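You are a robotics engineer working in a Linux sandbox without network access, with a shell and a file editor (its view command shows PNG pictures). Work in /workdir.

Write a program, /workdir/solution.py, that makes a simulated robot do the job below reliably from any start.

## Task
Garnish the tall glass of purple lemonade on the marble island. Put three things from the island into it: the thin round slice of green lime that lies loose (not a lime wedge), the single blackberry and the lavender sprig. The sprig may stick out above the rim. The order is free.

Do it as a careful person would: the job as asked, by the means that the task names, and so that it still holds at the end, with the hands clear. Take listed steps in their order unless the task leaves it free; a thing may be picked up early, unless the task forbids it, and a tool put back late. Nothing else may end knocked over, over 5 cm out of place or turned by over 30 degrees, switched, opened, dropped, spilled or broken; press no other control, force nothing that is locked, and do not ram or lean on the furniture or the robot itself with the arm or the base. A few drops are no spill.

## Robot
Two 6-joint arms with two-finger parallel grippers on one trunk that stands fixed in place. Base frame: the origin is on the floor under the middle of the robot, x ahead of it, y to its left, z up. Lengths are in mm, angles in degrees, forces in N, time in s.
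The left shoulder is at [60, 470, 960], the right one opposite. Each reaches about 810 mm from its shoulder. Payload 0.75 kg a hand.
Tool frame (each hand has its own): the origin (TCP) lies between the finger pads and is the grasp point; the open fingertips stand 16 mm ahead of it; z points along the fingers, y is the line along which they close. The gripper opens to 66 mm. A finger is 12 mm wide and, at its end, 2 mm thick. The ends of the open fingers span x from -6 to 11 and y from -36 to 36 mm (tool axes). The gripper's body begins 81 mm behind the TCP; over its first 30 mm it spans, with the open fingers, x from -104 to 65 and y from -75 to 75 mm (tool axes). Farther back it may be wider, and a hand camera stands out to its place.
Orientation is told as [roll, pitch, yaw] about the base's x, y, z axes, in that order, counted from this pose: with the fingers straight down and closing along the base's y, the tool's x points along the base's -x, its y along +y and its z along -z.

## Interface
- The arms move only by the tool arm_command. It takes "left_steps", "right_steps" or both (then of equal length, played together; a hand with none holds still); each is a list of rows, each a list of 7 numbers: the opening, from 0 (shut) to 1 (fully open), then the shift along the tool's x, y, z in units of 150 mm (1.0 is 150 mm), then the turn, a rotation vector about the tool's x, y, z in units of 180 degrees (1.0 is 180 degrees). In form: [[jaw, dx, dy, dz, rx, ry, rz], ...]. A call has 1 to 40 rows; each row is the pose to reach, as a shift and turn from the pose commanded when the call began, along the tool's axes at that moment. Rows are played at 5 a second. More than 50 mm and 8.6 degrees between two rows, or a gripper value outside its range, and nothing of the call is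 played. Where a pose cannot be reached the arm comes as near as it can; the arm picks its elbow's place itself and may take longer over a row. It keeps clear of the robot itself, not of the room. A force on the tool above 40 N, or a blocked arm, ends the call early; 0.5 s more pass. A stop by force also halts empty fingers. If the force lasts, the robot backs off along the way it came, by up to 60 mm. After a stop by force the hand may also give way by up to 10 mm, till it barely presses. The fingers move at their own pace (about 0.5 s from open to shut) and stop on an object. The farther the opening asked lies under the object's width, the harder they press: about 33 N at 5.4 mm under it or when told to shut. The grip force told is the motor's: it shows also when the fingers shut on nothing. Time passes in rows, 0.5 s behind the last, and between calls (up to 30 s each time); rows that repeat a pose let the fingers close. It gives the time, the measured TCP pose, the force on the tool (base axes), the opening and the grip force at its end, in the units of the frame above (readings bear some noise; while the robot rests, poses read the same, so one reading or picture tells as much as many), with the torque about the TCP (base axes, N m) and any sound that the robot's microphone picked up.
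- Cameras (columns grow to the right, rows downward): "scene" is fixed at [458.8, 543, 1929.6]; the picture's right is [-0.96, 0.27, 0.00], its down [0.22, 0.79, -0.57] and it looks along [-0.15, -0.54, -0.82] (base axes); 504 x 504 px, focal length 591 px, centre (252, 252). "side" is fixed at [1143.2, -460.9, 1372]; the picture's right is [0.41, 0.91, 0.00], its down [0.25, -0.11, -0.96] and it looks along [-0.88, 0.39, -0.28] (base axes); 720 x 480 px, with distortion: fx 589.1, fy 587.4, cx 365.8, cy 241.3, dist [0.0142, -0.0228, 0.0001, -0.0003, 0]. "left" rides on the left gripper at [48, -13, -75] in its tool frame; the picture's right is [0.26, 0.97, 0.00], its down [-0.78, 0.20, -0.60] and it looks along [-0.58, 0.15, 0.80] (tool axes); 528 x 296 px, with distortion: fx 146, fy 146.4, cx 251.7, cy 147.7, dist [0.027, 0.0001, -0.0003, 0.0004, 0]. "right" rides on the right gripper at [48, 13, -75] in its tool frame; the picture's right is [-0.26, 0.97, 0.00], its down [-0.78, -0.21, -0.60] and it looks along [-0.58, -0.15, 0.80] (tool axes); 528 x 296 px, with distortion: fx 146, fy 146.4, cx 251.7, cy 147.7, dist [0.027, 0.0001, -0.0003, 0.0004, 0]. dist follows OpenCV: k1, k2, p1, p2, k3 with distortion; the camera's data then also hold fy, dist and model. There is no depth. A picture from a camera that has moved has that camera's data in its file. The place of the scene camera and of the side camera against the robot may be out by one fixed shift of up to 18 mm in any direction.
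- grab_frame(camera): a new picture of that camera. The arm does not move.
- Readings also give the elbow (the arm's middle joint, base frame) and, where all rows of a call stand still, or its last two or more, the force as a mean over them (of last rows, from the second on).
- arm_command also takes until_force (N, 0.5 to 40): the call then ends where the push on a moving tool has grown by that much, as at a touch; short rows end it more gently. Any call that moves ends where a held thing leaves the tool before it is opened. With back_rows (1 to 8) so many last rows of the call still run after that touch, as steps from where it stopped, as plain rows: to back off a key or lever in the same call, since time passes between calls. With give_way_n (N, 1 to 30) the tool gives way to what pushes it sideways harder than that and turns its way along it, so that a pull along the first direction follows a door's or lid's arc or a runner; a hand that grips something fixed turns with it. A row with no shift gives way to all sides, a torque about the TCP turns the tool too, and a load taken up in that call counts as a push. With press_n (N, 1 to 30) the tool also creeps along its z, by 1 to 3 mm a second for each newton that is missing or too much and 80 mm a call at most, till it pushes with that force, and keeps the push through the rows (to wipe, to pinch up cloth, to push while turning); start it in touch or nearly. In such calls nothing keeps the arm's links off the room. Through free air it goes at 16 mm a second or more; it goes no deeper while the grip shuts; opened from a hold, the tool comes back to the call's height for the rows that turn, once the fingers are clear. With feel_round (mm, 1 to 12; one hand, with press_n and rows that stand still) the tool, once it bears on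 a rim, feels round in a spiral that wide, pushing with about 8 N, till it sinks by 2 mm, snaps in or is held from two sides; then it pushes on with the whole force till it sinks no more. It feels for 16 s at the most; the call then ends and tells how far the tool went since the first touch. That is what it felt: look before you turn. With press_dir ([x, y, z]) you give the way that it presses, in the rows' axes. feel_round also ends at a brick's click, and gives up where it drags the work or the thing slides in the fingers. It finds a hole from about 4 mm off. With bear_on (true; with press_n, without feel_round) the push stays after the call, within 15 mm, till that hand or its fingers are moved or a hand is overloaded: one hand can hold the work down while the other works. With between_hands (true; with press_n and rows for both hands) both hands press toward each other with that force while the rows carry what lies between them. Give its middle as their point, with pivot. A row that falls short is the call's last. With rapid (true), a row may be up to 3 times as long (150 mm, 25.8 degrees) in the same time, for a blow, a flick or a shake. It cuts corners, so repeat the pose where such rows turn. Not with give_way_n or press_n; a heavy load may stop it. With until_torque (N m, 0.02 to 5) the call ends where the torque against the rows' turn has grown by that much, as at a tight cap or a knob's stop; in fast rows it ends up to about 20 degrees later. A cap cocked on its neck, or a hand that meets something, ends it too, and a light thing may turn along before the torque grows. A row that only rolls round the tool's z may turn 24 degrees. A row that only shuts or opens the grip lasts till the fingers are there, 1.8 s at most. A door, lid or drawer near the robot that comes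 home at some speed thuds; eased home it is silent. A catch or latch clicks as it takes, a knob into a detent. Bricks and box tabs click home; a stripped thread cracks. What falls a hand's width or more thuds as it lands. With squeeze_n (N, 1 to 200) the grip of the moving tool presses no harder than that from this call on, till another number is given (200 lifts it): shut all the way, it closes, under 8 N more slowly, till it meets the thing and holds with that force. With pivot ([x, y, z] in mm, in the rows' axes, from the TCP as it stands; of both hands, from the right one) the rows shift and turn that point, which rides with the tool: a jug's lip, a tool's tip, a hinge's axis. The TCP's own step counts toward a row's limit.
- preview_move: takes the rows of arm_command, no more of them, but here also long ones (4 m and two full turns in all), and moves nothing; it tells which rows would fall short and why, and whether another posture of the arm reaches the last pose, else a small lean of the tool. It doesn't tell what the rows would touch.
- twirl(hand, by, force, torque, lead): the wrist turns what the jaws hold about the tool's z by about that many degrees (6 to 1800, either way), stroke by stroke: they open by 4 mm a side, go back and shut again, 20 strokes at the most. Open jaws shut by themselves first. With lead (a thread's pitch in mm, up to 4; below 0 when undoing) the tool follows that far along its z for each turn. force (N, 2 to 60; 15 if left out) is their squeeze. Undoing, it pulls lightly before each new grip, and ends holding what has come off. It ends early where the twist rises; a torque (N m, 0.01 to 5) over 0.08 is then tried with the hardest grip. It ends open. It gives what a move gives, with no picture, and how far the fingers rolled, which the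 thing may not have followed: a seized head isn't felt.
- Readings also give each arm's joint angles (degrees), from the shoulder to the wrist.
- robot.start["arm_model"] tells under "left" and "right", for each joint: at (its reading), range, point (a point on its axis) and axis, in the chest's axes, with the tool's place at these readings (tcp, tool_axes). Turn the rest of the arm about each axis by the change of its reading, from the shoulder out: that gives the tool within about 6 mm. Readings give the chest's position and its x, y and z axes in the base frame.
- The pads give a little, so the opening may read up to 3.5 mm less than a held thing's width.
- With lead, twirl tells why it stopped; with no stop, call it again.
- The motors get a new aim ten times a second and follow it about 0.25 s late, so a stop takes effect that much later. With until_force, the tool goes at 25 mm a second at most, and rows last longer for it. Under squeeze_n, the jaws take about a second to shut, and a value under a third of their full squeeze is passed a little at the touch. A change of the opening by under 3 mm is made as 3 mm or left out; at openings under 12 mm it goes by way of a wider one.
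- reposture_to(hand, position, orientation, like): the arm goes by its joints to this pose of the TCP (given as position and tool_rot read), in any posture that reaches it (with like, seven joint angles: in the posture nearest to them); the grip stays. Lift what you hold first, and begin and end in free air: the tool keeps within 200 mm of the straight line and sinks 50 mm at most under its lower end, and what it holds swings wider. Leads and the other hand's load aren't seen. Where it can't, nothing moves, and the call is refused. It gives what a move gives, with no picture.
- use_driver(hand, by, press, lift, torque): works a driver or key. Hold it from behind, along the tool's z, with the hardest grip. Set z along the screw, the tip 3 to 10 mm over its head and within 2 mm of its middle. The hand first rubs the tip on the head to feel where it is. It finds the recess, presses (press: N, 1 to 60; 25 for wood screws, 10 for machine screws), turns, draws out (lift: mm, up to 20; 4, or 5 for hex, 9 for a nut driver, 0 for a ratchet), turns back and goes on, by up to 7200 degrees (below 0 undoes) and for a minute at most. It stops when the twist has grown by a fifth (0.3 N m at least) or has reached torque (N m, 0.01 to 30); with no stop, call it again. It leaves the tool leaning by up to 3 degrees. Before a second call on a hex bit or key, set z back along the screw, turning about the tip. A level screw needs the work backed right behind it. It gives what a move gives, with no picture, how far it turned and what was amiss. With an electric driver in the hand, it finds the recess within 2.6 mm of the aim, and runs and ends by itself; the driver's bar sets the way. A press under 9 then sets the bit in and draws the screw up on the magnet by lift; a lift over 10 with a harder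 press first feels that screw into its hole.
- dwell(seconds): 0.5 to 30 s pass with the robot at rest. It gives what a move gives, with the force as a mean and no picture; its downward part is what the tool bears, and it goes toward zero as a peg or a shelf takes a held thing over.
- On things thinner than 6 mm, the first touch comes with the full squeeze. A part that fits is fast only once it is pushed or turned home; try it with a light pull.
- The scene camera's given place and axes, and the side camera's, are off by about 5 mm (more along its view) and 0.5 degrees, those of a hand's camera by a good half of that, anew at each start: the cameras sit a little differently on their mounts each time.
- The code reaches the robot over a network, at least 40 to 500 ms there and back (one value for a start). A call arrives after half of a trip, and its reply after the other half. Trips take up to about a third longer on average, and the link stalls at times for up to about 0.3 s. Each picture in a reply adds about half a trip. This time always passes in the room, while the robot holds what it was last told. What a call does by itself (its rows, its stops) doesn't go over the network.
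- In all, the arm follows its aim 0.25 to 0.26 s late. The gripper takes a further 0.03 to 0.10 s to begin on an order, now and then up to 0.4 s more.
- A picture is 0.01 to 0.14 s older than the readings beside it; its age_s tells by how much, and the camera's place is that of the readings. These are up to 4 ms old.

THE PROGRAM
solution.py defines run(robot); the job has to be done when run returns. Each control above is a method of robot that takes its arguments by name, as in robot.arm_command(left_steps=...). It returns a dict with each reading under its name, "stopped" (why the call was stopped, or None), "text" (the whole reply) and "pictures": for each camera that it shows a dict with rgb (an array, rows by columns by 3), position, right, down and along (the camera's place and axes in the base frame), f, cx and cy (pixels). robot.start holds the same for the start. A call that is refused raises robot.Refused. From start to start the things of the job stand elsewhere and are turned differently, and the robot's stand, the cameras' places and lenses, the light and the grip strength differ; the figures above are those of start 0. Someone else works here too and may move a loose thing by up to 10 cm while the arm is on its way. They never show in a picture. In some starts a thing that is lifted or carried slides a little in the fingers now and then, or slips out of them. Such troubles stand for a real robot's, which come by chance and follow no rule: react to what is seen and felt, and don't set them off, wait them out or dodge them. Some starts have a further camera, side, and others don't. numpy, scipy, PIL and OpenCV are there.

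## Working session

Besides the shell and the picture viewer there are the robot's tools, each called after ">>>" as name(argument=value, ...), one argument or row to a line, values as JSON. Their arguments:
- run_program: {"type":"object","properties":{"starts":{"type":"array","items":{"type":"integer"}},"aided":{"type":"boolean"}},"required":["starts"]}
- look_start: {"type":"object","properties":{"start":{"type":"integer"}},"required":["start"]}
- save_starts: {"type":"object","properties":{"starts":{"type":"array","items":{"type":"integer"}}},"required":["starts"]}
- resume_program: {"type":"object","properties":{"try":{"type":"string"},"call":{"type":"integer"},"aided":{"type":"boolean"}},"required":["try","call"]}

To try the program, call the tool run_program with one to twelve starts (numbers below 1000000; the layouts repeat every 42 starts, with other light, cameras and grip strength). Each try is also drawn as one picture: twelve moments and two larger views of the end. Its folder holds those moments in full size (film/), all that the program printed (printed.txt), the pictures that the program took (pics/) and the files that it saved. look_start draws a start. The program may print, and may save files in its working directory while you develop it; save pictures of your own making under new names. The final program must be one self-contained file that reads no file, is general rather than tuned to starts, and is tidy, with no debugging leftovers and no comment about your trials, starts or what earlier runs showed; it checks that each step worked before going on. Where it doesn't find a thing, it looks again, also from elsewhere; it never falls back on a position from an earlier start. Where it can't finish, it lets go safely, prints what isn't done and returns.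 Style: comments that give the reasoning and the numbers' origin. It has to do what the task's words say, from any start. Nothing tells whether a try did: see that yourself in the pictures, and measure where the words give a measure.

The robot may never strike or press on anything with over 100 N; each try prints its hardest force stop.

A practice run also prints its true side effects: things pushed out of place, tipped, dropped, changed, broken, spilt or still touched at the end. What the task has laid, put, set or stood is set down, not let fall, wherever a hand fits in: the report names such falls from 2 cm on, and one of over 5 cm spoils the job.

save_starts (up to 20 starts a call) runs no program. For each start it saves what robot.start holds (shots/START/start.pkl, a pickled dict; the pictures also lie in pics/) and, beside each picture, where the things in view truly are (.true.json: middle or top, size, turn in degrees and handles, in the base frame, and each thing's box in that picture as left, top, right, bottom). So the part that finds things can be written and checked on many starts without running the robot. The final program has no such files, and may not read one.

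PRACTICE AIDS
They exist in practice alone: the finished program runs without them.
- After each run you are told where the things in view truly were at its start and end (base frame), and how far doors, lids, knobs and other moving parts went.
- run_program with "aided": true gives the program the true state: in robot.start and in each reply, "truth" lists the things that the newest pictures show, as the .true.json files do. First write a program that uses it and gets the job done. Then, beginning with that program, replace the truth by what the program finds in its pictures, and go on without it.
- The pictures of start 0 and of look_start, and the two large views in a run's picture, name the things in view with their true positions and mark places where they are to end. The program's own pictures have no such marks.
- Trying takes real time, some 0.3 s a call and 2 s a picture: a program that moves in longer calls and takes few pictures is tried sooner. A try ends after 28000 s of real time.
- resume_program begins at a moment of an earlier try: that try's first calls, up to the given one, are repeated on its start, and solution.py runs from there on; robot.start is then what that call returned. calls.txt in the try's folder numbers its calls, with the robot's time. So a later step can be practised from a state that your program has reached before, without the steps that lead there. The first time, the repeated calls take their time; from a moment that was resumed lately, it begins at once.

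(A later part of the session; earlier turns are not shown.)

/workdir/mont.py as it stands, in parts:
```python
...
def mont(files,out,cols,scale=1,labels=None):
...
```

View /workdir/runs/038_start79/film.png

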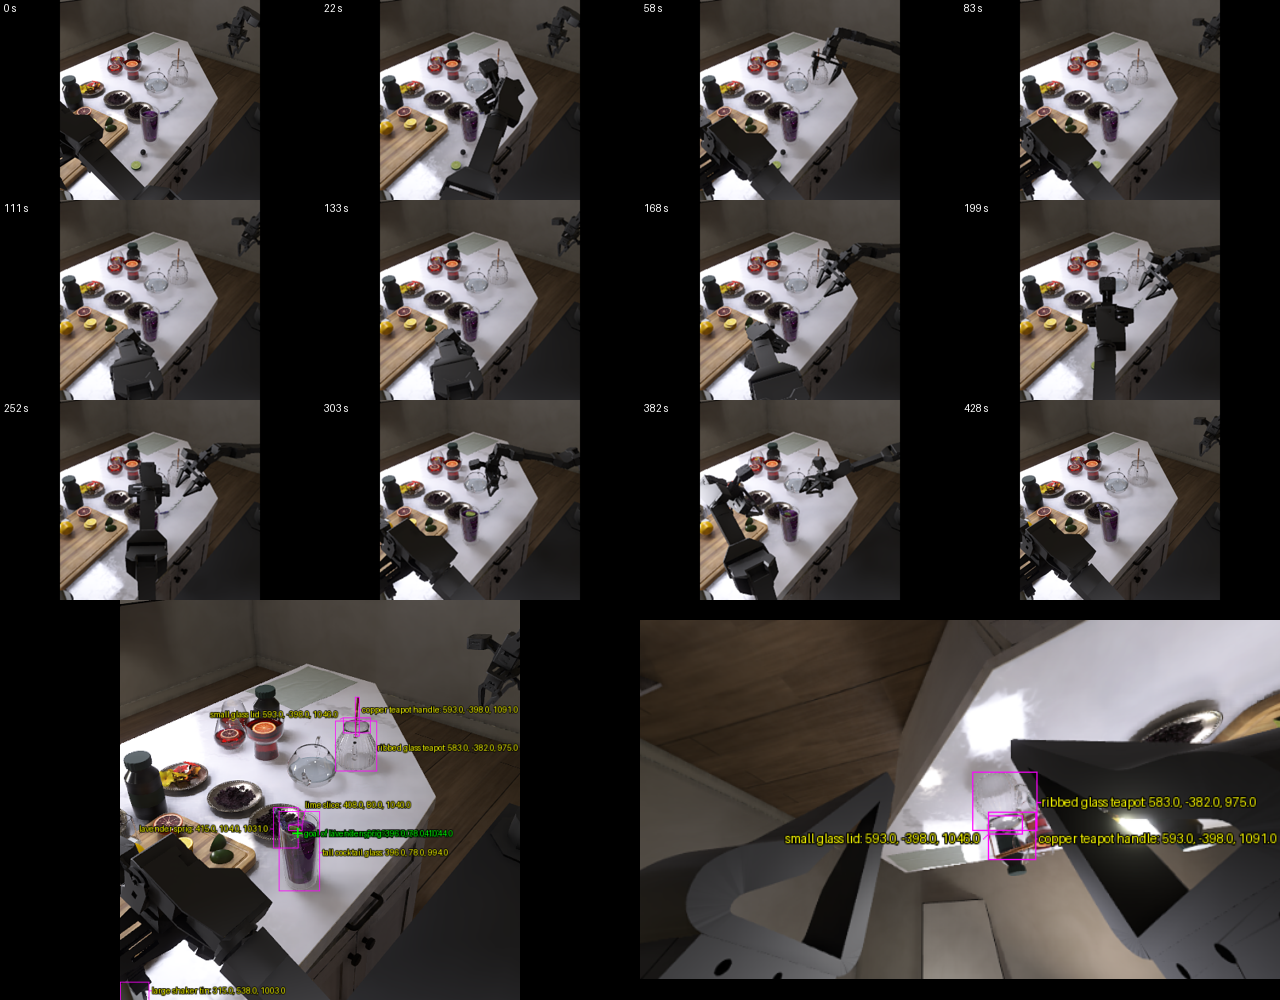

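```bash
cd /workdir; for r in 80 1009 314159; do ls runs/038_start$r/pics | grep png | tr '\n' ' ' | cut -c1-900; echo; done; ls runs/038_start80/film; cat mont.py
```

```text
000_left.png 000_right.png 000_scene.png 000_side.png 003_left.png 006_left.png 008_left.png 011_left.png 013_left.png 016_left.png 019_left.png 021_left.png 026_right.png 029_right.png 031_right.png 034_right.png 036_right.png 039_right.png 042_right.png 044_right.png 050_left.png 055_left.png 057_left.png 112_right.png 115_right.png 121_right.png 129_right.png 132_left.png 136_left.png 140_left.png 143_left.png 147_left.png 151_left.png 153_left.png 164_right.png 168_right.png 173_right.png 181_right.png 184_left.png 188_right.png 190_right.png 194_right.png 196_right.png 212_left.png 216_left.png 218_left.png 221_left.png 223_left.png 227_left.png 236_left.png 240_right.png 244_right.png 246_right.png 249_right.png 

000_left.png 000_right.png 000_scene.png 000_side.png 003_left.png 006_left.png 008_left.png 011_left.png 013_left.png 016_left.png 019_left.png 021_left.png 026_right.png 029_right.png 031_right.png 034_right.png 036_right.png 039_right.png 042_right.png 044_right.png 050_left.png 053_left.png 056_left.png 105_right.png 109_right.png 114_right.png 122_right.png 126_left.png 130_left.png 134_left.png 136_left.png 142_left.png 145_left.png 149_left.png 151_left.png 164_right.png 167_right.png 172_right.png 180_right.png 184_left.png 187_right.png 189_right.png 194_right.png 196_right.png 209_left.png 214_left.png 216_left.png 218_left.png 220_left.png 225_left.png 234_left.png 239_right.png 

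000_left.png 000_right.png 000_scene.png 000_side.png 003_left.png 006_left.png 008_left.png 011_left.png 014_left.png 016_left.png 019_left.png 021_left.png 026_right.png 029_right.png 031_right.png 034_right.png 037_right.png 039_right.png 042_right.png 044_right.png 050_left.png 054_left.png 056_left.png 107_right.png 110_right.png 116_right.png 124_right.png 128_left.png 132_left.png 136_left.png 138_left.png 144_left.png 148_left.png 150_left.png 161_right.png 165_right.png 170_right.png 178_right.png 181_left.png 185_right.png 187_right.png 193_right.png 195_right.png 207_left.png 212_left.png 214_left.png 216_left.png 218_left.png 224_left.png 233_left.png 237_right.png 

00_0s.png
01_22s.png
02_53s.png
03_75s.png
04_92s.png
05_117s.png
06_140s.png
07_185s.png
08_219s.png
09_263s.png
10_330s.png
11_380s.png
import sys
from PIL import Image, ImageDraw
def mont(files,out,cols,scale=1,labels=None):
    ims=[Image.open(f).convert('RGB') if isinstance(f,str) else f for f in files]
    w=max(i.width for i in ims);h=max(i.height for i in ims)
    w=int(w*scale);h=int(h*scale)
    rows=(len(ims)+cols-1)//cols
    M=Image.new('RGB',(w*cols,h*rows))
    for k,im in enumerate(ims):
        im=im.resize((int(im.width*scale),int(im.height*scale)),Image.LANCZOS)
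        if labels: ImageDraw.Draw(im).text((3,3),str(labels[k]),fill=(255,255,0))
        M.paste(im,((k%cols)*w,(k//cols)*h))
    M.save(out)
```

```bash
cd /workdir; ls -la solution.py; wc -l solution.py; md5sum solution.py; ls runs | tail -15; ls runs/038_start80 | head; python3 -m py_compile solution.py && echo compiles; cat mont.py 2>/dev/null || cat src/mont.py
```

```text
-rw-r--r-- 1 agent agent 69412 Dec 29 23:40 solution.py
1383 solution.py
6583c82f34c119458300359e640c2d85  solution.py
036_start84
037_start21
037_start76
037_start77
038_start1009
038_start2345
038_start314159
038_start40
038_start41
038_start5150
038_start77777
038_start78
038_start79
038_start80
038_start81
calls.txt
film
film.png
pics
printed.txt
solution.py
compiles
import sys
from PIL import Image, ImageDraw
def mont(files,out,cols,scale=1,labels=None):
    ims=[Image.open(f).convert('RGB') if isinstance(f,str) else f for f in files]
    w=max(i.width for i in ims);h=max(i.height for i in ims)
    w=int(w*scale);h=int(h*scale)
    rows=(len(ims)+cols-1)//cols
    M=Image.new('RGB',(w*cols,h*rows))
    for k,im in enumerate(ims):
        im=im.resize((int(im.width*scale),int(im.height*scale)),Image.LANCZOS)
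        if labels: ImageDraw.Draw(im).text((3,3),str(labels[k]),fill=(255,255,0))
        M.paste(im,((k%cols)*w,(k//cols)*h))
    M.save(out)
```

```bash
cd /workdir; for d in runs/038_start*; do echo "== $d"; cat $d/printed.txt 2>/dev/null | tail -8; ls $d/pics/*.png 2>/dev/null | tail -3; done
```

```text
== runs/038_start1009
Trying again: the lime slice does not show between the fingers.
All three things are in the glass.
runs/038_start1009/pics/225_left.png
runs/038_start1009/pics/234_left.png
runs/038_start1009/pics/239_right.png
== runs/038_start2345
Trying again: the glass does not show where it stood.
All three things are in the glass.
runs/038_start2345/pics/257_right.png
runs/038_start2345/pics/260_right.png
runs/038_start2345/pics/263_right.png
== runs/038_start314159
Trying again: the lime slice does not show between the fingers.
All three things are in the glass.
runs/038_start314159/pics/224_left.png
runs/038_start314159/pics/233_left.png
runs/038_start314159/pics/237_right.png
== runs/038_start40
All three things are in the glass.
runs/038_start40/pics/224_left.png
runs/038_start40/pics/233_left.png
runs/038_start40/pics/238_right.png
== runs/038_start41
All three things are in the glass.
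runs/038_start41/pics/216_left.png
runs/038_start41/pics/225_left.png
runs/038_start41/pics/229_right.png
== runs/038_start5150
All three things are in the glass.
runs/038_start5150/pics/232_left.png
runs/038_start5150/pics/241_left.png
runs/038_start5150/pics/245_right.png
== runs/038_start77777
All three things are in the glass.
runs/038_start77777/pics/227_right.png
runs/038_start77777/pics/229_right.png
runs/038_start77777/pics/233_right.png
== runs/038_start78
All three things are in the glass.
runs/038_start78/pics/224_left.png
runs/038_start78/pics/233_left.png
runs/038_start78/pics/237_right.png
== runs/038_start79
All three things are in the glass.
runs/038_start79/pics/237_right.png
runs/038_start79/pics/239_right.png
runs/038_start79/pics/242_right.png
== runs/038_start80
Trying again: the lime slice does not show between the fingers.
All three things are in the glass.
runs/038_start80/pics/244_right.png
runs/038_start80/pics/246_right.png
runs/038_start80/pics/249_right.png
== runs/038_start81
All three things are in the glass.
runs/038_start81/pics/221_left.png
runs/038_start81/pics/230_left.png
runs/038_start81/pics/235_right.png
```

```bash
cd /workdir; for d in runs/038_start*; do cmp -s $d/solution.py solution.py && echo "same $d" || echo "DIFF $d"; done
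python3 - <<'E'
import sys,glob,os
sys.path.insert(0,'/workdir');sys.path.insert(0,'/workdir/src')
from mont import mont
ds=sorted(glob.glob('/workdir/runs/038_start*'))
fs=[sorted(glob.glob(d+'/pics/*.png'))[-1] for d in ds]
mont(fs,'/tmp/ends.png',3,1.0,[os.path.basename(d) for d in ds])
fs=[];lb=[]
for s,ns in ((80,(140,143)),(1009,(134,136)),(314159,(136,138))):
    for n in ns:
        g=glob.glob(f'/workdir/runs/038_start{s}/pics/{n}_*.png')
        fs.append(g[0]);lb.append(f'{s} {os.path.basename(g[0])}')
mont(fs,'/tmp/retry.png',2,1.4,lb)
print(os.listdir('/workdir/runs/038_start80/film'))
E
```

```text
same runs/038_start1009
same runs/038_start2345
same runs/038_start314159
same runs/038_start40
same runs/038_start41
same runs/038_start5150
same runs/038_start77777
same runs/038_start78
same runs/038_start79
same runs/038_start80
same runs/038_start81
['11_380s.png', '05_117s.png', '03_75s.png', '08_219s.png', '10_330s.png', '00_0s.png', '02_53s.png', '06_140s.png', '07_185s.png', '01_22s.png', '09_263s.png', '04_92s.png']
```

View /tmp/ends.png

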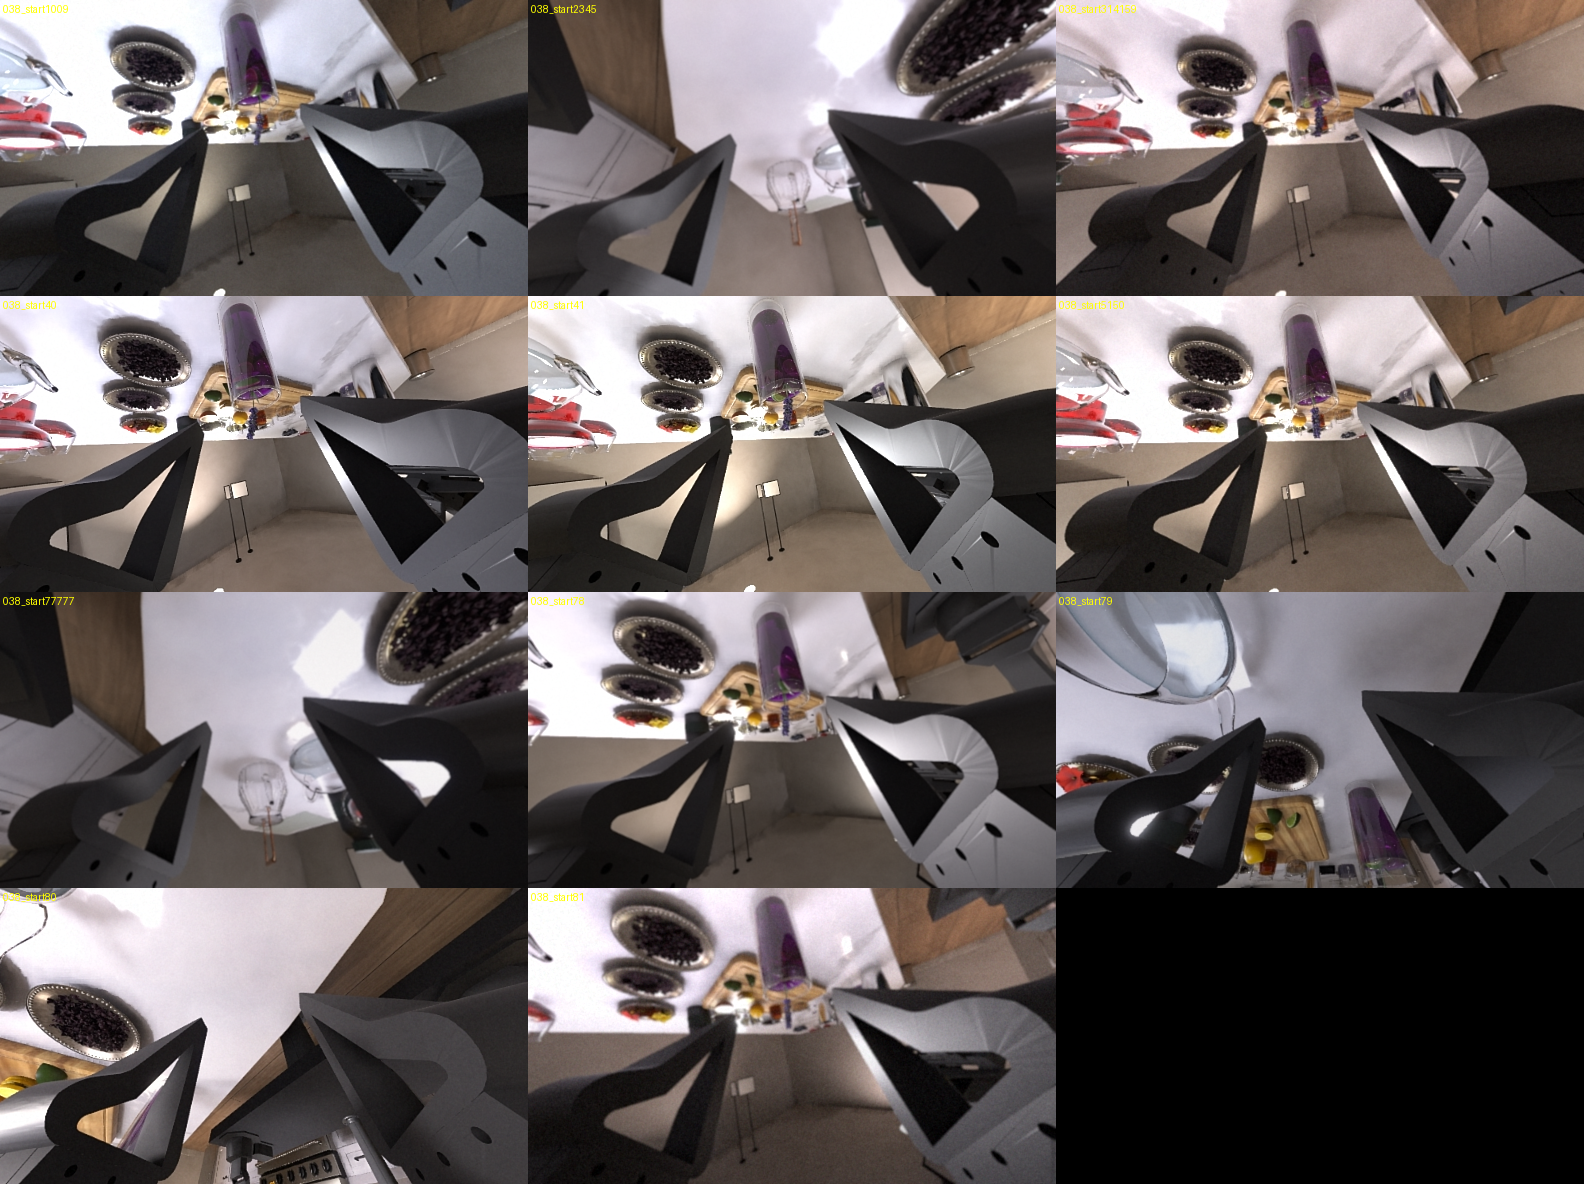

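View /tmp/retry.png

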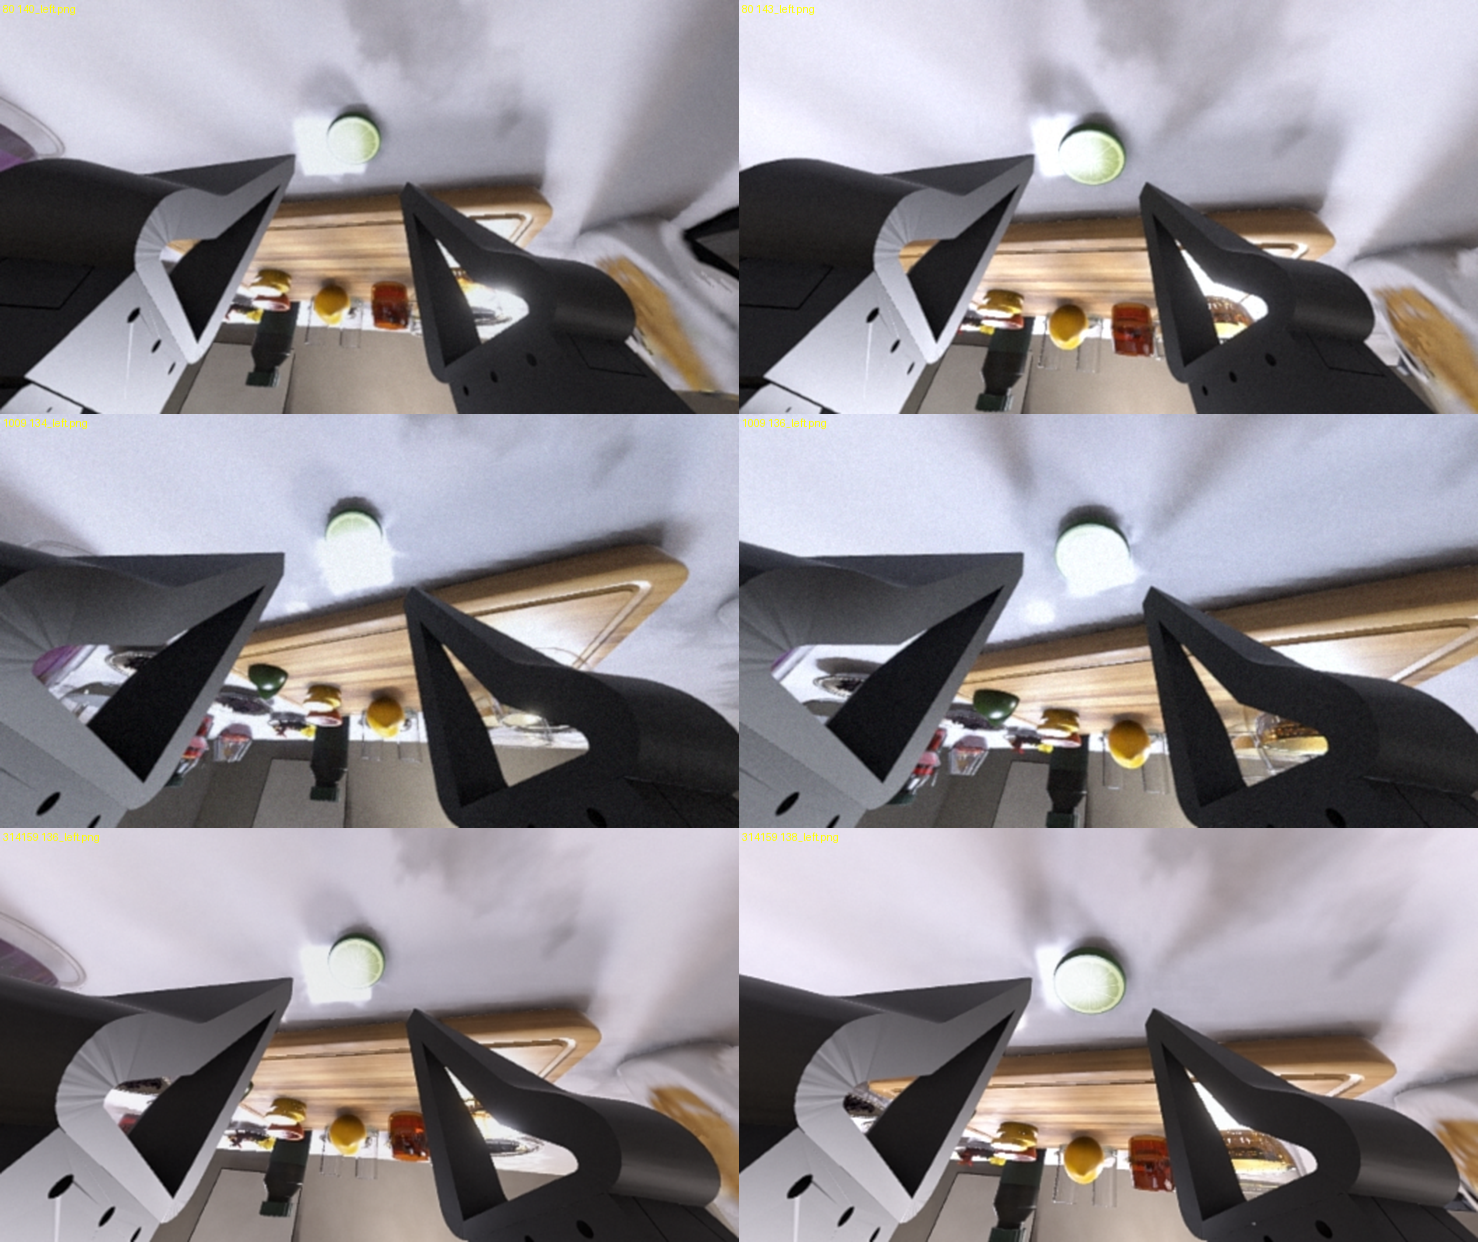

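```bash
cd /workdir; python3 - <<'E'
import sys,glob,os
sys.path.insert(0,'/workdir');sys.path.insert(0,'/workdir/src')
from mont import mont
fs=[];lb=[]
for s in (2345,77777,79,80):
    g=sorted(glob.glob(f'/workdir/runs/038_start{s}/pics/*.png'))
    print(s,[os.path.basename(x) for x in g[-9:]])
    for x in g[-9:]:
        fs.append(x);lb.append(f'{s} {os.path.basename(x)}')
mont(fs[:18],'/tmp/e1.png',3,1.0,lb[:18])
mont(fs[18:],'/tmp/e2.png',3,1.0,lb[18:])
E
grep -n "def " solution.py | tail -30
```

```text
2345 ['231_left.png', '233_left.png', '235_left.png', '240_left.png', '249_left.png', '254_right.png', '257_right.png', '260_right.png', '263_right.png']
77777 ['200_left.png', '203_left.png', '205_left.png', '210_left.png', '219_left.png', '224_right.png', '227_right.png', '229_right.png', '233_right.png']
79 ['211_left.png', '213_left.png', '216_left.png', '221_left.png', '230_left.png', '233_right.png', '237_right.png', '239_right.png', '242_right.png']
80 ['218_left.png', '221_left.png', '223_left.png', '227_left.png', '236_left.png', '240_right.png', '244_right.png', '246_right.png', '249_right.png']
937:    def spot(self, arm, track):
949:    def inspect(self, track, arm=None):
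964:    def survey(self):
972:    def survey_again(self):
984:    def search(self, kind):
999:    def locate(self, kind, arm=None):
1014:    def lie_of_sprig(self, track):
1031:    def choose_grip(self, kind, centre, view, toward_stem=None):
1069:    def close_by_steps(self, arm):
1086:    def close_by_force(self, arm, widest):
1098:    def close(self, arm, kind):
1108:    def pick(self, kind):
1149:    def check_grip(self, arm):
1153:    def withdraw(self, arm):
1161:    def check_glass(self, watcher, track):
1165:    def release_pose(self, arm):
1185:    def lower_fruit(self, arm, watcher, glass):
1197:    def let_go(self, arm, width):
1203:    def insertion(self, arm):
1226:    def measure_sprig(self, arm, watcher, glass):
1250:    def lower_sprig(self, arm, watcher, glass):
1264:    def deliver(self, arm):
1274:    def shows_in_glass(self, view, kind):
1288:    def is_in_glass(self, kind):
1300:    def recover(self):
1318:    def put_back(self, arm):
1327:    def garnish(self, kind):
1356:    def give_up(self):
1362:    def attempt(self, step, *arguments):
1372:def run(robot):
```

View /tmp/e1.png

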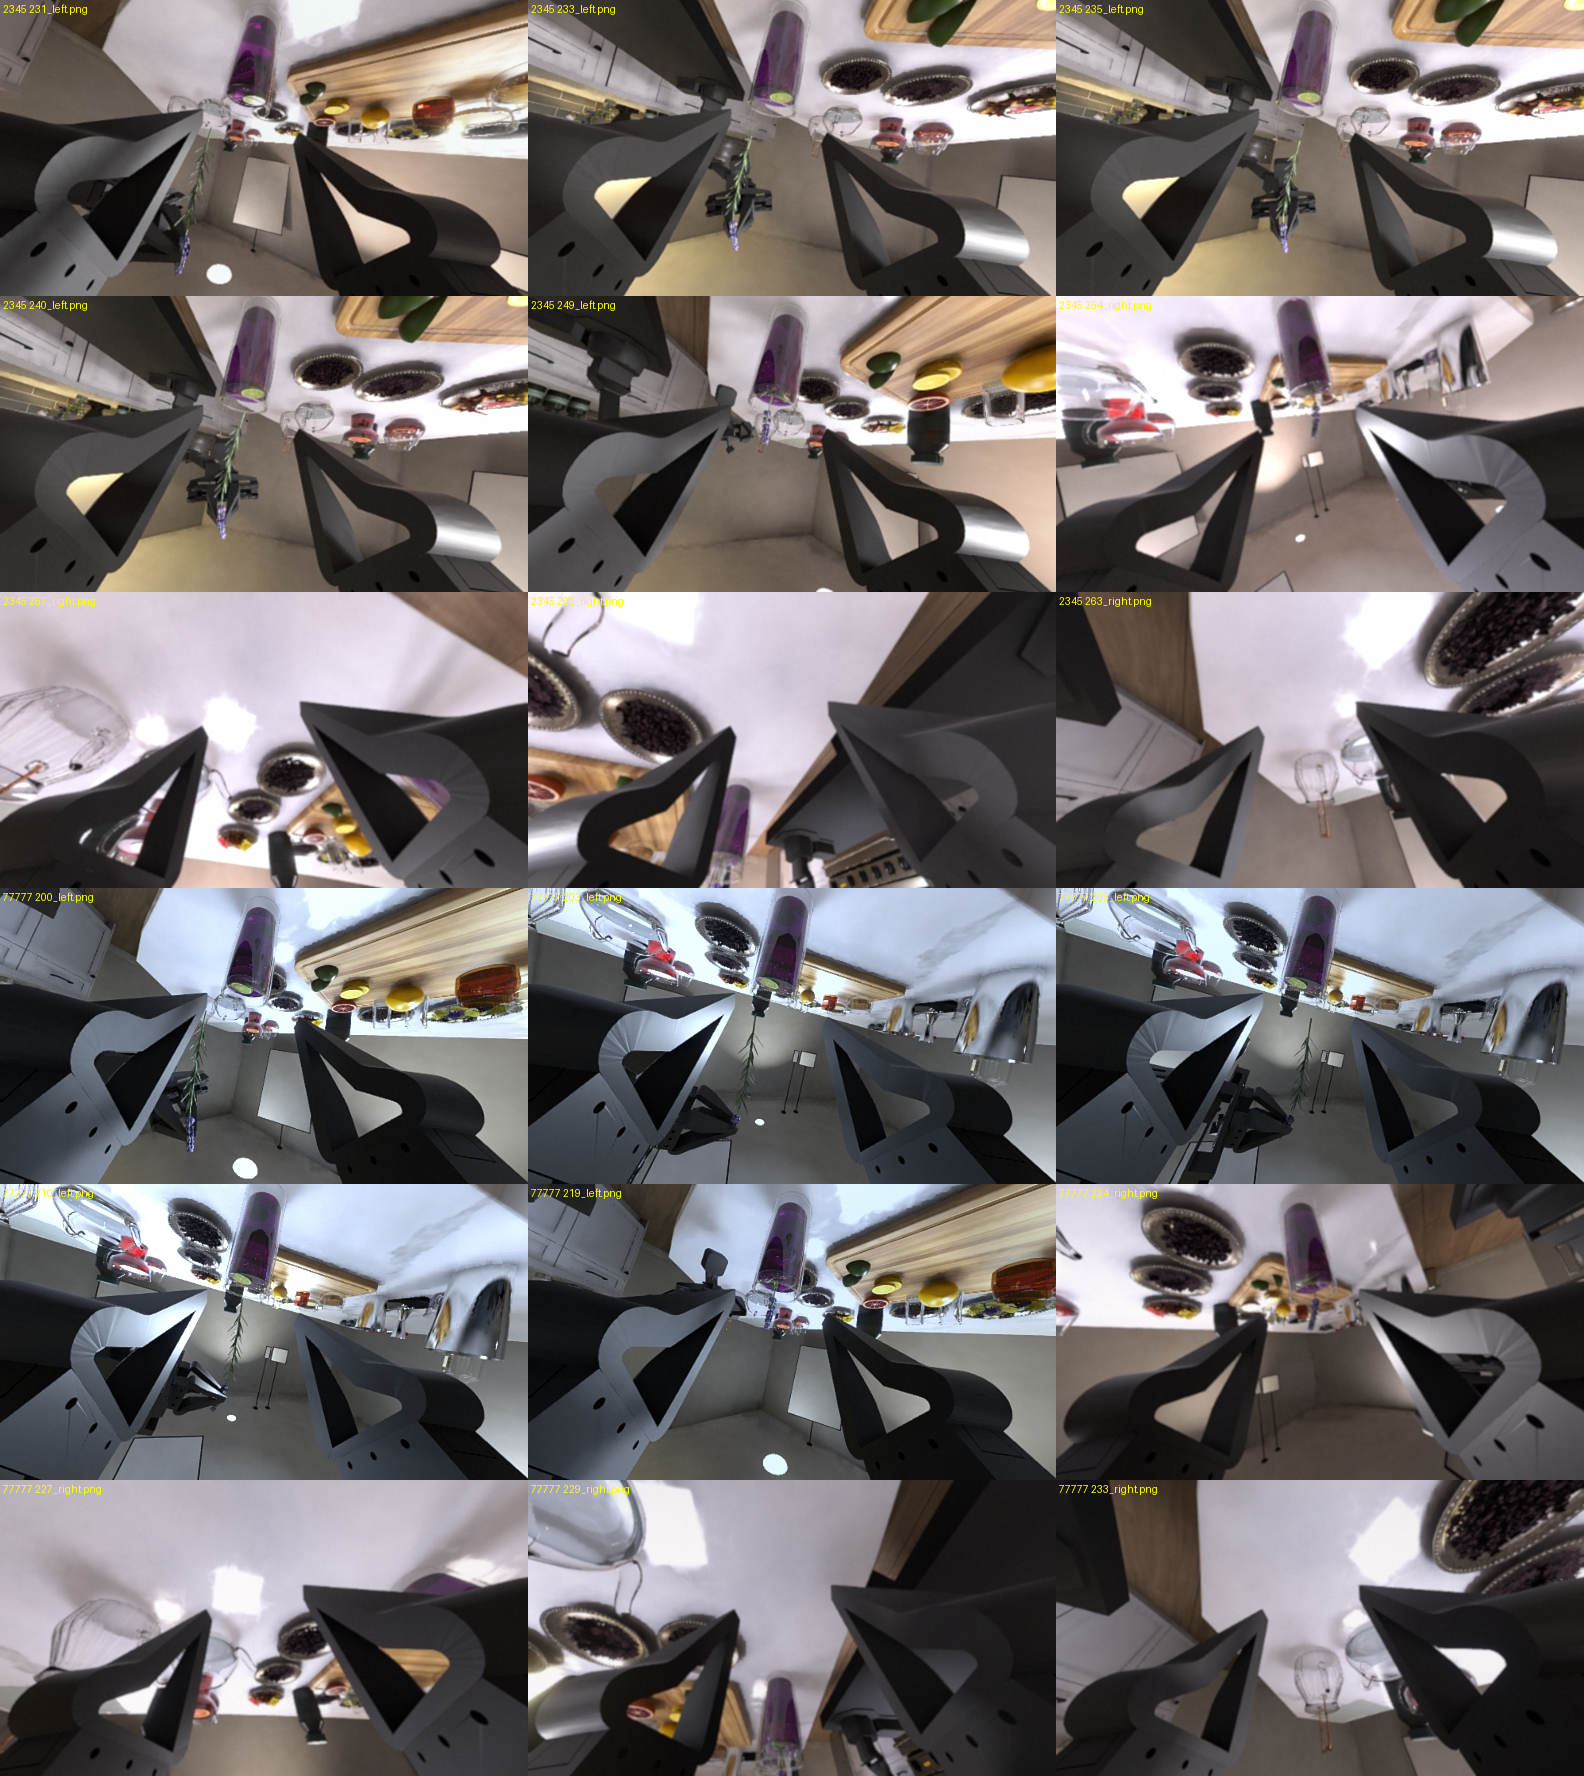

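View /tmp/e2.png

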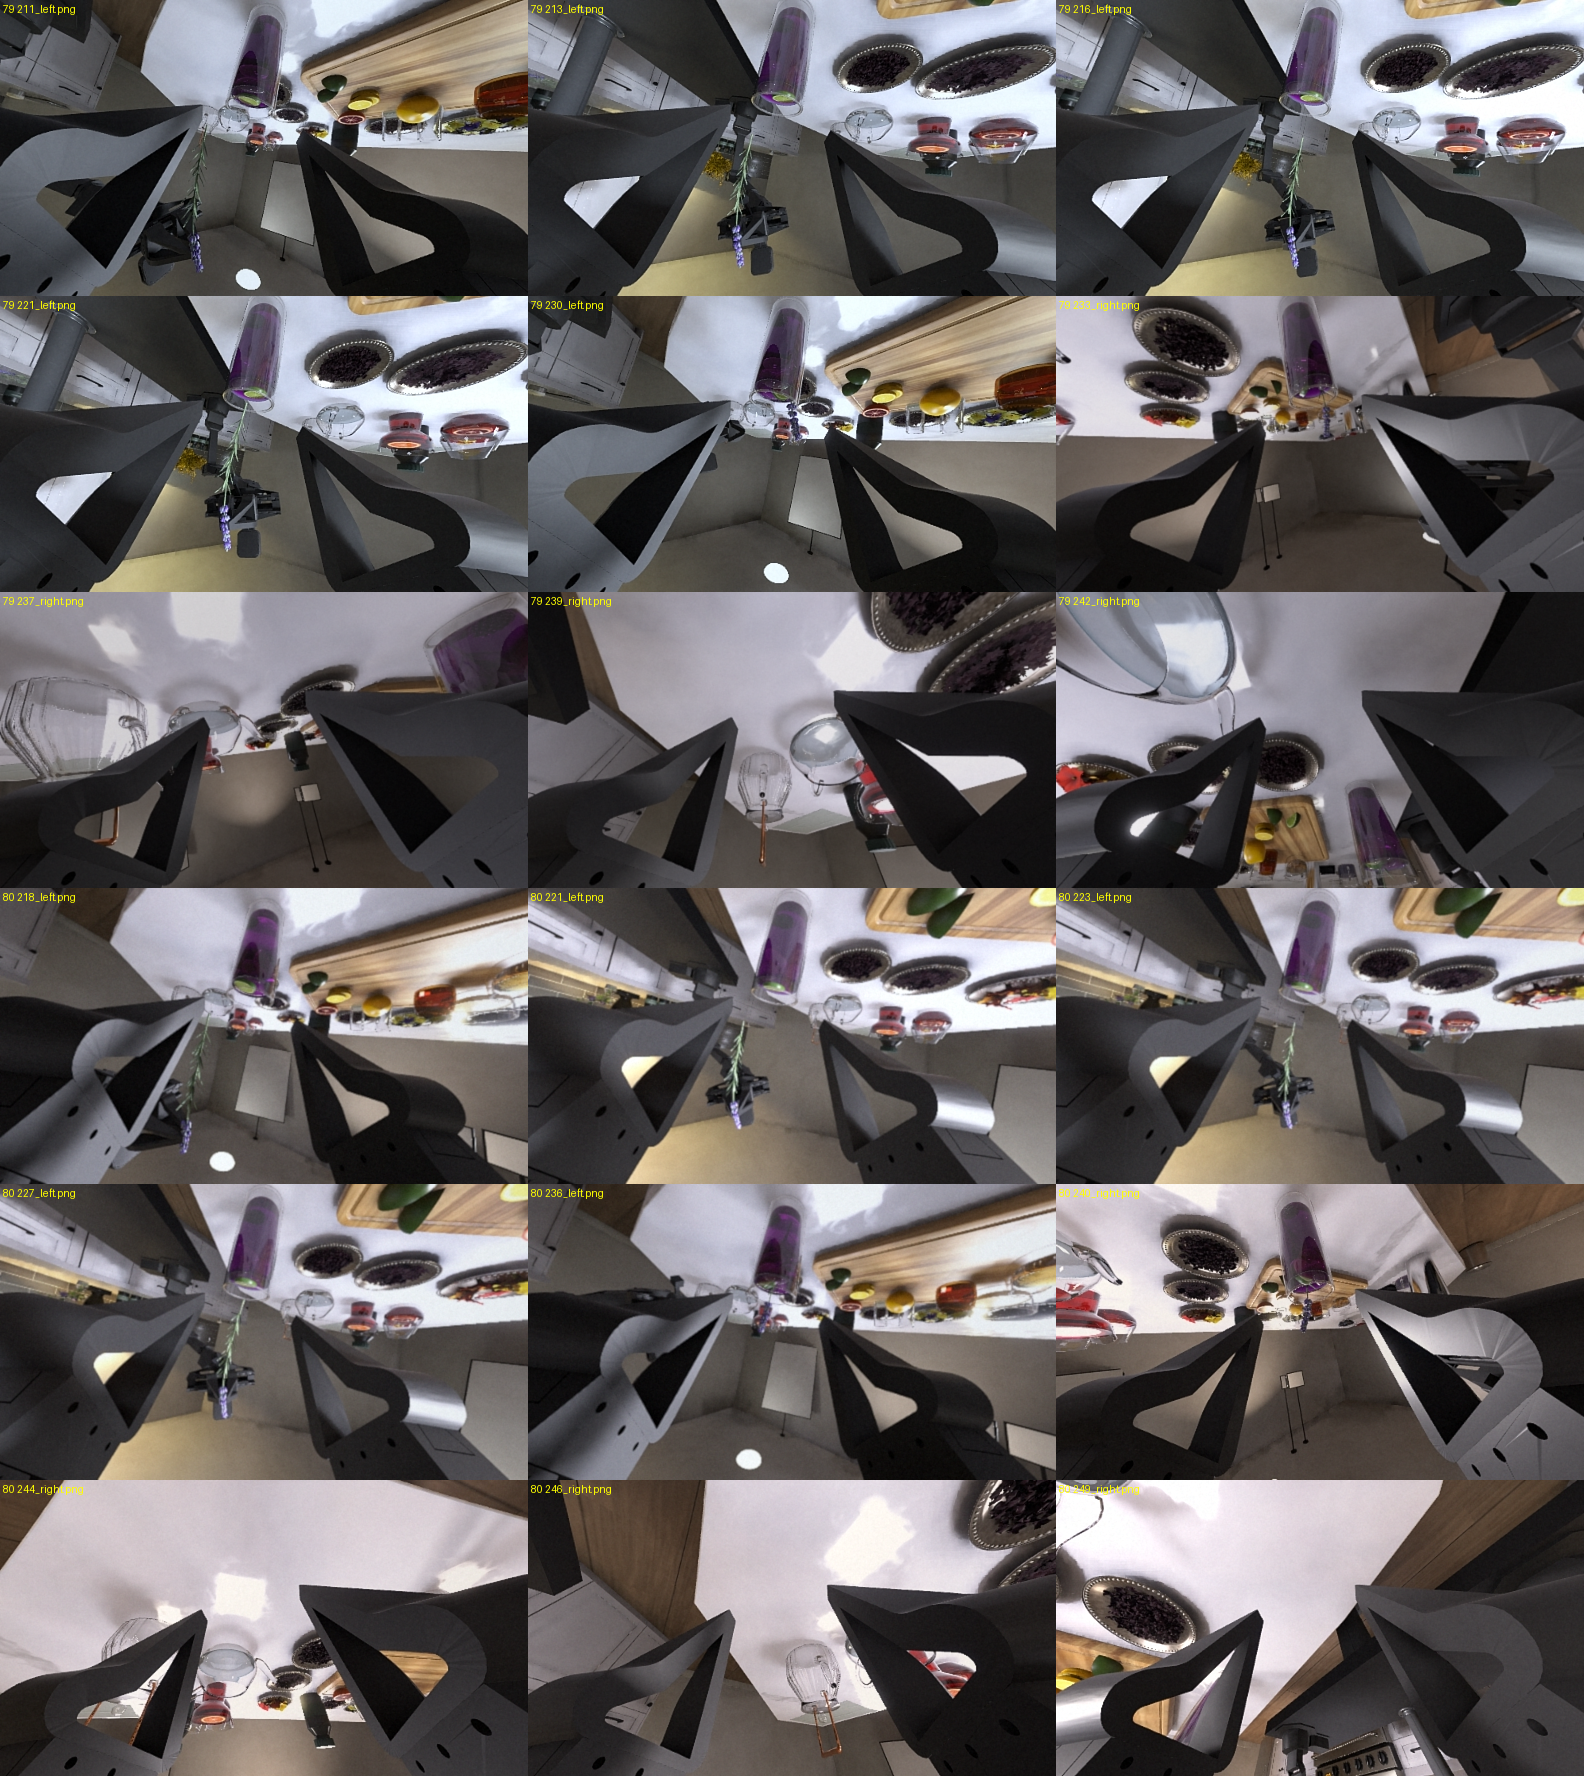

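```bash
cd /workdir; sed -n 1158,1200p solution.py; sed -n 1262,1383p solution.py; grep -n grab_frame runs/038_start2345/calls.txt | cut -c1-100 | sed -n 1,80p
```

```text
        elif self.world.glass_gap(p) < 45 and p[Z] < RIM + 25 and axes[Z, Z] < -.4:
            arm.line(p + (RIM + 45 - p[Z]) * UP, step=8)

    def check_glass(self, watcher, track):
        if not self.spot(watcher, track):
            raise Setback('the glass does not show where it stood')

    def release_pose(self, arm):
        """The pose that has the thing over the lemonade's middle, with the fingertips just inside the
        rim, and the opening that lets it go. The hand is as upright as the arm's reach allows."""
        width = arm.width + 8
        off, pitch, depth = combinations(np.arange(-30, 31, 10), np.arange(10, 76, 5), (10, 7, 4, 1, -2, -5))
        axes = aim(bearing(self.world.glass - SHOULDER[arm.side]) + off, pitch)
        # It is the fingers that are centred, as they come nearer to the wall than the thing does.
        p = self.world.glass - axes @ [TIP_MIDDLE, 0, 12]
        p[:, Z] = RIM - depth - lowest_fingertip(axes, width)
        q = inverse(arm.side, np.array([p, p + 45 * UP]), axes)
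        usable = np.nonzero(reachable(q).all(0))[0]
        if not len(usable):
            raise Setback('the glass is out of reach')
        room = self.world.clearance(arm, q[0, usable], width, loaded=False)
        score = 3 * np.minimum(room, 6) + (depth - .1 * pitch)[usable] - strain(q[:, usable]).max(0)
        k = np.where(room > 3, score, -np.inf).argmax()
        if room[k] <= 3:
            raise Setback('the fingers have no room in the glass')
        return p[usable[k]], axes[usable[k]], width

    def lower_fruit(self, arm, watcher, glass):
        p, axes, _ = self.release_pose(arm)
        self.travel(arm, inverse(arm.side, p + 45 * UP, axes))
        self.check_glass(watcher, glass)
        p, axes, width = self.release_pose(arm)
        self.settle(arm, p + 20 * UP, axes, 8)
        self.check_grip(arm)
        self.check_glass(watcher, glass)
        arm.line(p, axes, 4)
        self.let_go(arm, width)
        self.withdraw(arm)

    def let_go(self, arm, width):
        self.check_grip(arm)
        arm.grip(width)
        arm.wait()
        self.world.sprig_in_glass = True

    def deliver(self, arm):
        watcher = self.world.other(arm)
        self.withdraw(arm)
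        self.check_grip(arm)
        glass = self.locate('glass', watcher)
        self.check_grip(arm)
        (self.lower_sprig if arm.load.kind == 'sprig' else self.lower_fruit)(arm, watcher, glass)

    # ----- Checking -----

    def shows_in_glass(self, view, kind):
        """Whether the slice floats on the lemonade, or the flower head stands over the rim (the sprig
        is 55 mm longer than the glass is deep). Either covers over 100 pixels when in full view."""
        _, purple, blue, green, _ = tints(view.colour())
        if kind == 'lime':
            colour, radius, heights = green > .1, 30, (SURFACE - 15, SURFACE + 5)
        else:
            colour, radius, heights = (blue > .1) & (blue > purple), 60, (RIM + 15, RIM + 70)
        ring = np.r_[self.world.glass[:2], 0] + radius * turn(Z, np.arange(0, 360, 30))[..., X]
        region = np.zeros_like(view.free)
        outline = view.pixels(np.concatenate([ring + z * UP for z in heights]))
        cv2.fillConvexPoly(region, cv2.convexHull(outline.astype(np.int32)), 1)
        return (colour & (region * view.free > 0)).sum() >= 20

    def is_in_glass(self, kind):
        """Look at the glass and round it from both sides. The berry sinks out of sight in the dark
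        lemonade, so it counts as in if it was let go over the mouth and does not lie on the marble."""
        shows = kind == 'berry'
        for arm in (self.world.other(self.worker), self.worker):
            self.face(arm, 'glass', self.world.glass)
            shows |= self.shows_in_glass(self.world.look(arm), kind)
        while (stray := self.world.best(kind)) is not None:
            if self.inspect(stray):
                return False
        return shows

    def recover(self):
        """After a failed step: see whether the hand still holds its thing, and get it clear."""
        arm = self.worker
        if arm is None:
            return
        if arm.load:
            if arm.holds():
                return
            # It has fallen, either into the glass or onto the marble under the hand.
            p = arm.pose[0]
            self.released = norm((p - self.world.glass)[:2]) < 45
            self.world.sprig_in_glass = self.released and arm.load.kind == 'sprig'
            self.last_seen[arm.load.kind] = np.r_[p[:2], TABLE + 10]
            arm.load = None
        if arm.pose[0][Z] < TABLE + 50:
            arm.grip(max(arm.width + 10, 30))
        self.withdraw(arm)

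    def put_back(self, arm):
        p, axes = arm.load.source
        self.withdraw(arm)
        self.travel(arm, inverse(arm.side, p - 60 * axes[:, Z], axes))
        arm.line(p + 2 * UP, axes, 5)
        arm.grip(OPENING[arm.load.kind])
        arm.load = None
        self.withdraw(arm)

    def garnish(self, kind):
        """Put one thing into the glass; gives whether that worked."""
        self.worker, self.released, self.failures, self.surveys, self.tried = None, False, 0, 0, []
        troubled, fruitless = False, 0
        while self.failures < PATIENCE:
            try:
                if troubled:
                    self.recover()
                    troubled = False
                    # If a thing will not go in with one grip, it may with another.
                    fruitless = fruitless + 1 if self.worker and self.worker.load else 0
                    if fruitless > 2:
                        self.put_back(self.worker)
                        fruitless = 0
                if self.released:
                    if self.is_in_glass(kind):
                        self.world.wanted.remove(kind)
                        return True
                    print(f'Trying again: {NAMES[kind]} is not seen to be in the glass.')
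                    self.failures += 1
                if self.worker is None or not self.worker.load:
                    self.pick(kind)
                self.deliver(self.worker)
            except self.troubles as trouble:
                print(f'Trying again: {trouble}.')
                troubled = True
                self.failures += 1
        return False

    def give_up(self):
        """Lay down what the hand still holds, and get it clear."""
        self.recover()
        if self.worker and self.worker.load:
            self.put_back(self.worker)

    def attempt(self, step, *arguments):
        """Whether a step worked; a failure is only reported."""
        try:
            step(*arguments)
        except self.troubles as trouble:
            print(f'A step has failed: {trouble}.')
            return False
        return True


def run(robot):
    job = Job(robot)
    job.attempt(job.survey)
    job.world.calibrate()
    for kind in ORDER:
        # The other things are still put in, provided that both hands are free for it.
        if not job.garnish(kind) and not any(job.attempt(job.give_up) for _ in range(3)):
            break
    for arm in job.world.arms:
        job.attempt(job.travel, arm, PARKED)
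    missing = [NAMES[kind] for kind in ORDER if kind in job.world.wanted]
    print(f'Not in the glass: {", ".join(missing)}.' if missing else 'All three things are in the glass.')
3:3 3.5 s grab_frame
5:5 7.2 s grab_frame
7:7 11.6 s grab_frame
9:9 15.2 s grab_frame
11:11 20.0 s grab_frame
13:13 22.6 s grab_frame
15:15 28.4 s grab_frame
17:17 32.0 s grab_frame
21:21 41.5 s grab_frame
23:23 45.1 s grab_frame
25:25 49.3 s grab_frame
27:27 52.9 s grab_frame
29:29 57.8 s grab_frame
31:31 60.4 s grab_frame
33:33 66.0 s grab_frame
35:35 69.6 s grab_frame
39:39 81.9 s grab_frame
42:42 86.1 s grab_frame
44:44 88.1 s grab_frame
86:86 146.0 s grab_frame
89:89 151.2 s grab_frame
93:93 155.2 s grab_frame
100:100 165.0 s grab_frame
103:103 169.7 s grab_frame
106:106 179.5 s grab_frame
110:110 187.0 s grab_frame
112:112 189.0 s grab_frame
122:122 207.7 s grab_frame
125:125 213.3 s grab_frame
130:130 218.4 s grab_frame
137:137 228.0 s grab_frame
140:140 232.9 s grab_frame
143:143 242.9 s grab_frame
145:145 247.4 s grab_frame
148:148 255.6 s grab_frame
151:151 267.7 s grab_frame
153:153 272.1 s grab_frame
157:157 279.4 s grab_frame
159:159 281.2 s grab_frame
171:171 300.2 s grab_frame
174:174 307.6 s grab_frame
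176:176 309.5 s grab_frame
178:178 314.6 s grab_frame
180:180 316.5 s grab_frame
186:186 323.3 s grab_frame
190:190 330.9 s grab_frame
194:194 336.6 s grab_frame
196:196 338.5 s grab_frame
198:198 343.5 s grab_frame
200:200 345.4 s grab_frame
205:205 351.2 s grab_frame
213:213 366.4 s grab_frame
217:217 378.3 s grab_frame
220:220 387.5 s grab_frame
222:222 393.0 s grab_frame
225:225 402.3 s grab_frame
```

```bash
cd /workdir; python3 - <<'E'
import sys,glob,os
sys.path.insert(0,'/workdir');sys.path.insert(0,'/workdir/src')
from mont import mont
g=sorted(glob.glob('/workdir/runs/038_start2345/pics/*.png'))
g=[x for x in g if 171<=int(os.path.basename(x)[:3])<=213]
mont(g,'/tmp/g.png',3,1.0,[os.path.basename(x) for x in g])
E
sed -n 935,962p solution.py
```

```text
        return arm

    def spot(self, arm, track):
        """Take a picture; gives its sighting of the track, if that is a good one. If it shows the
        thing well at another place instead, the thing has been moved, and the track is dropped."""
        view = self.world.look(arm)
        good = [s for s in self.world.sightings if s.view is view and s.kind == track.kind and s.quality > .45]
        for sighting in good:
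            if sighting in track.sightings:
                return sighting
        if any(s.quality > .7 and s.miss(track.point) < 130 for s in good):
            self.world.drop(track)
        return None

    def inspect(self, track, arm=None):
        """Whether the thing is really there. Glare may hide it, so up to three sides are tried.
        The sprig has to show from two, as it takes two to tell how its head lies."""
        arm, headings, wanted = arm or self.free_arm(track.point), [], 1 + (track.kind == 'sprig')
        while track.there and len(headings) < 3:
            try:
                headings.append(self.face(arm, track.kind, track.point, headings))
            except NoView:
                break
            wanted -= self.spot(arm, track) is not None
            if not wanted:
                return True
        self.world.drop(track)
        return False
```

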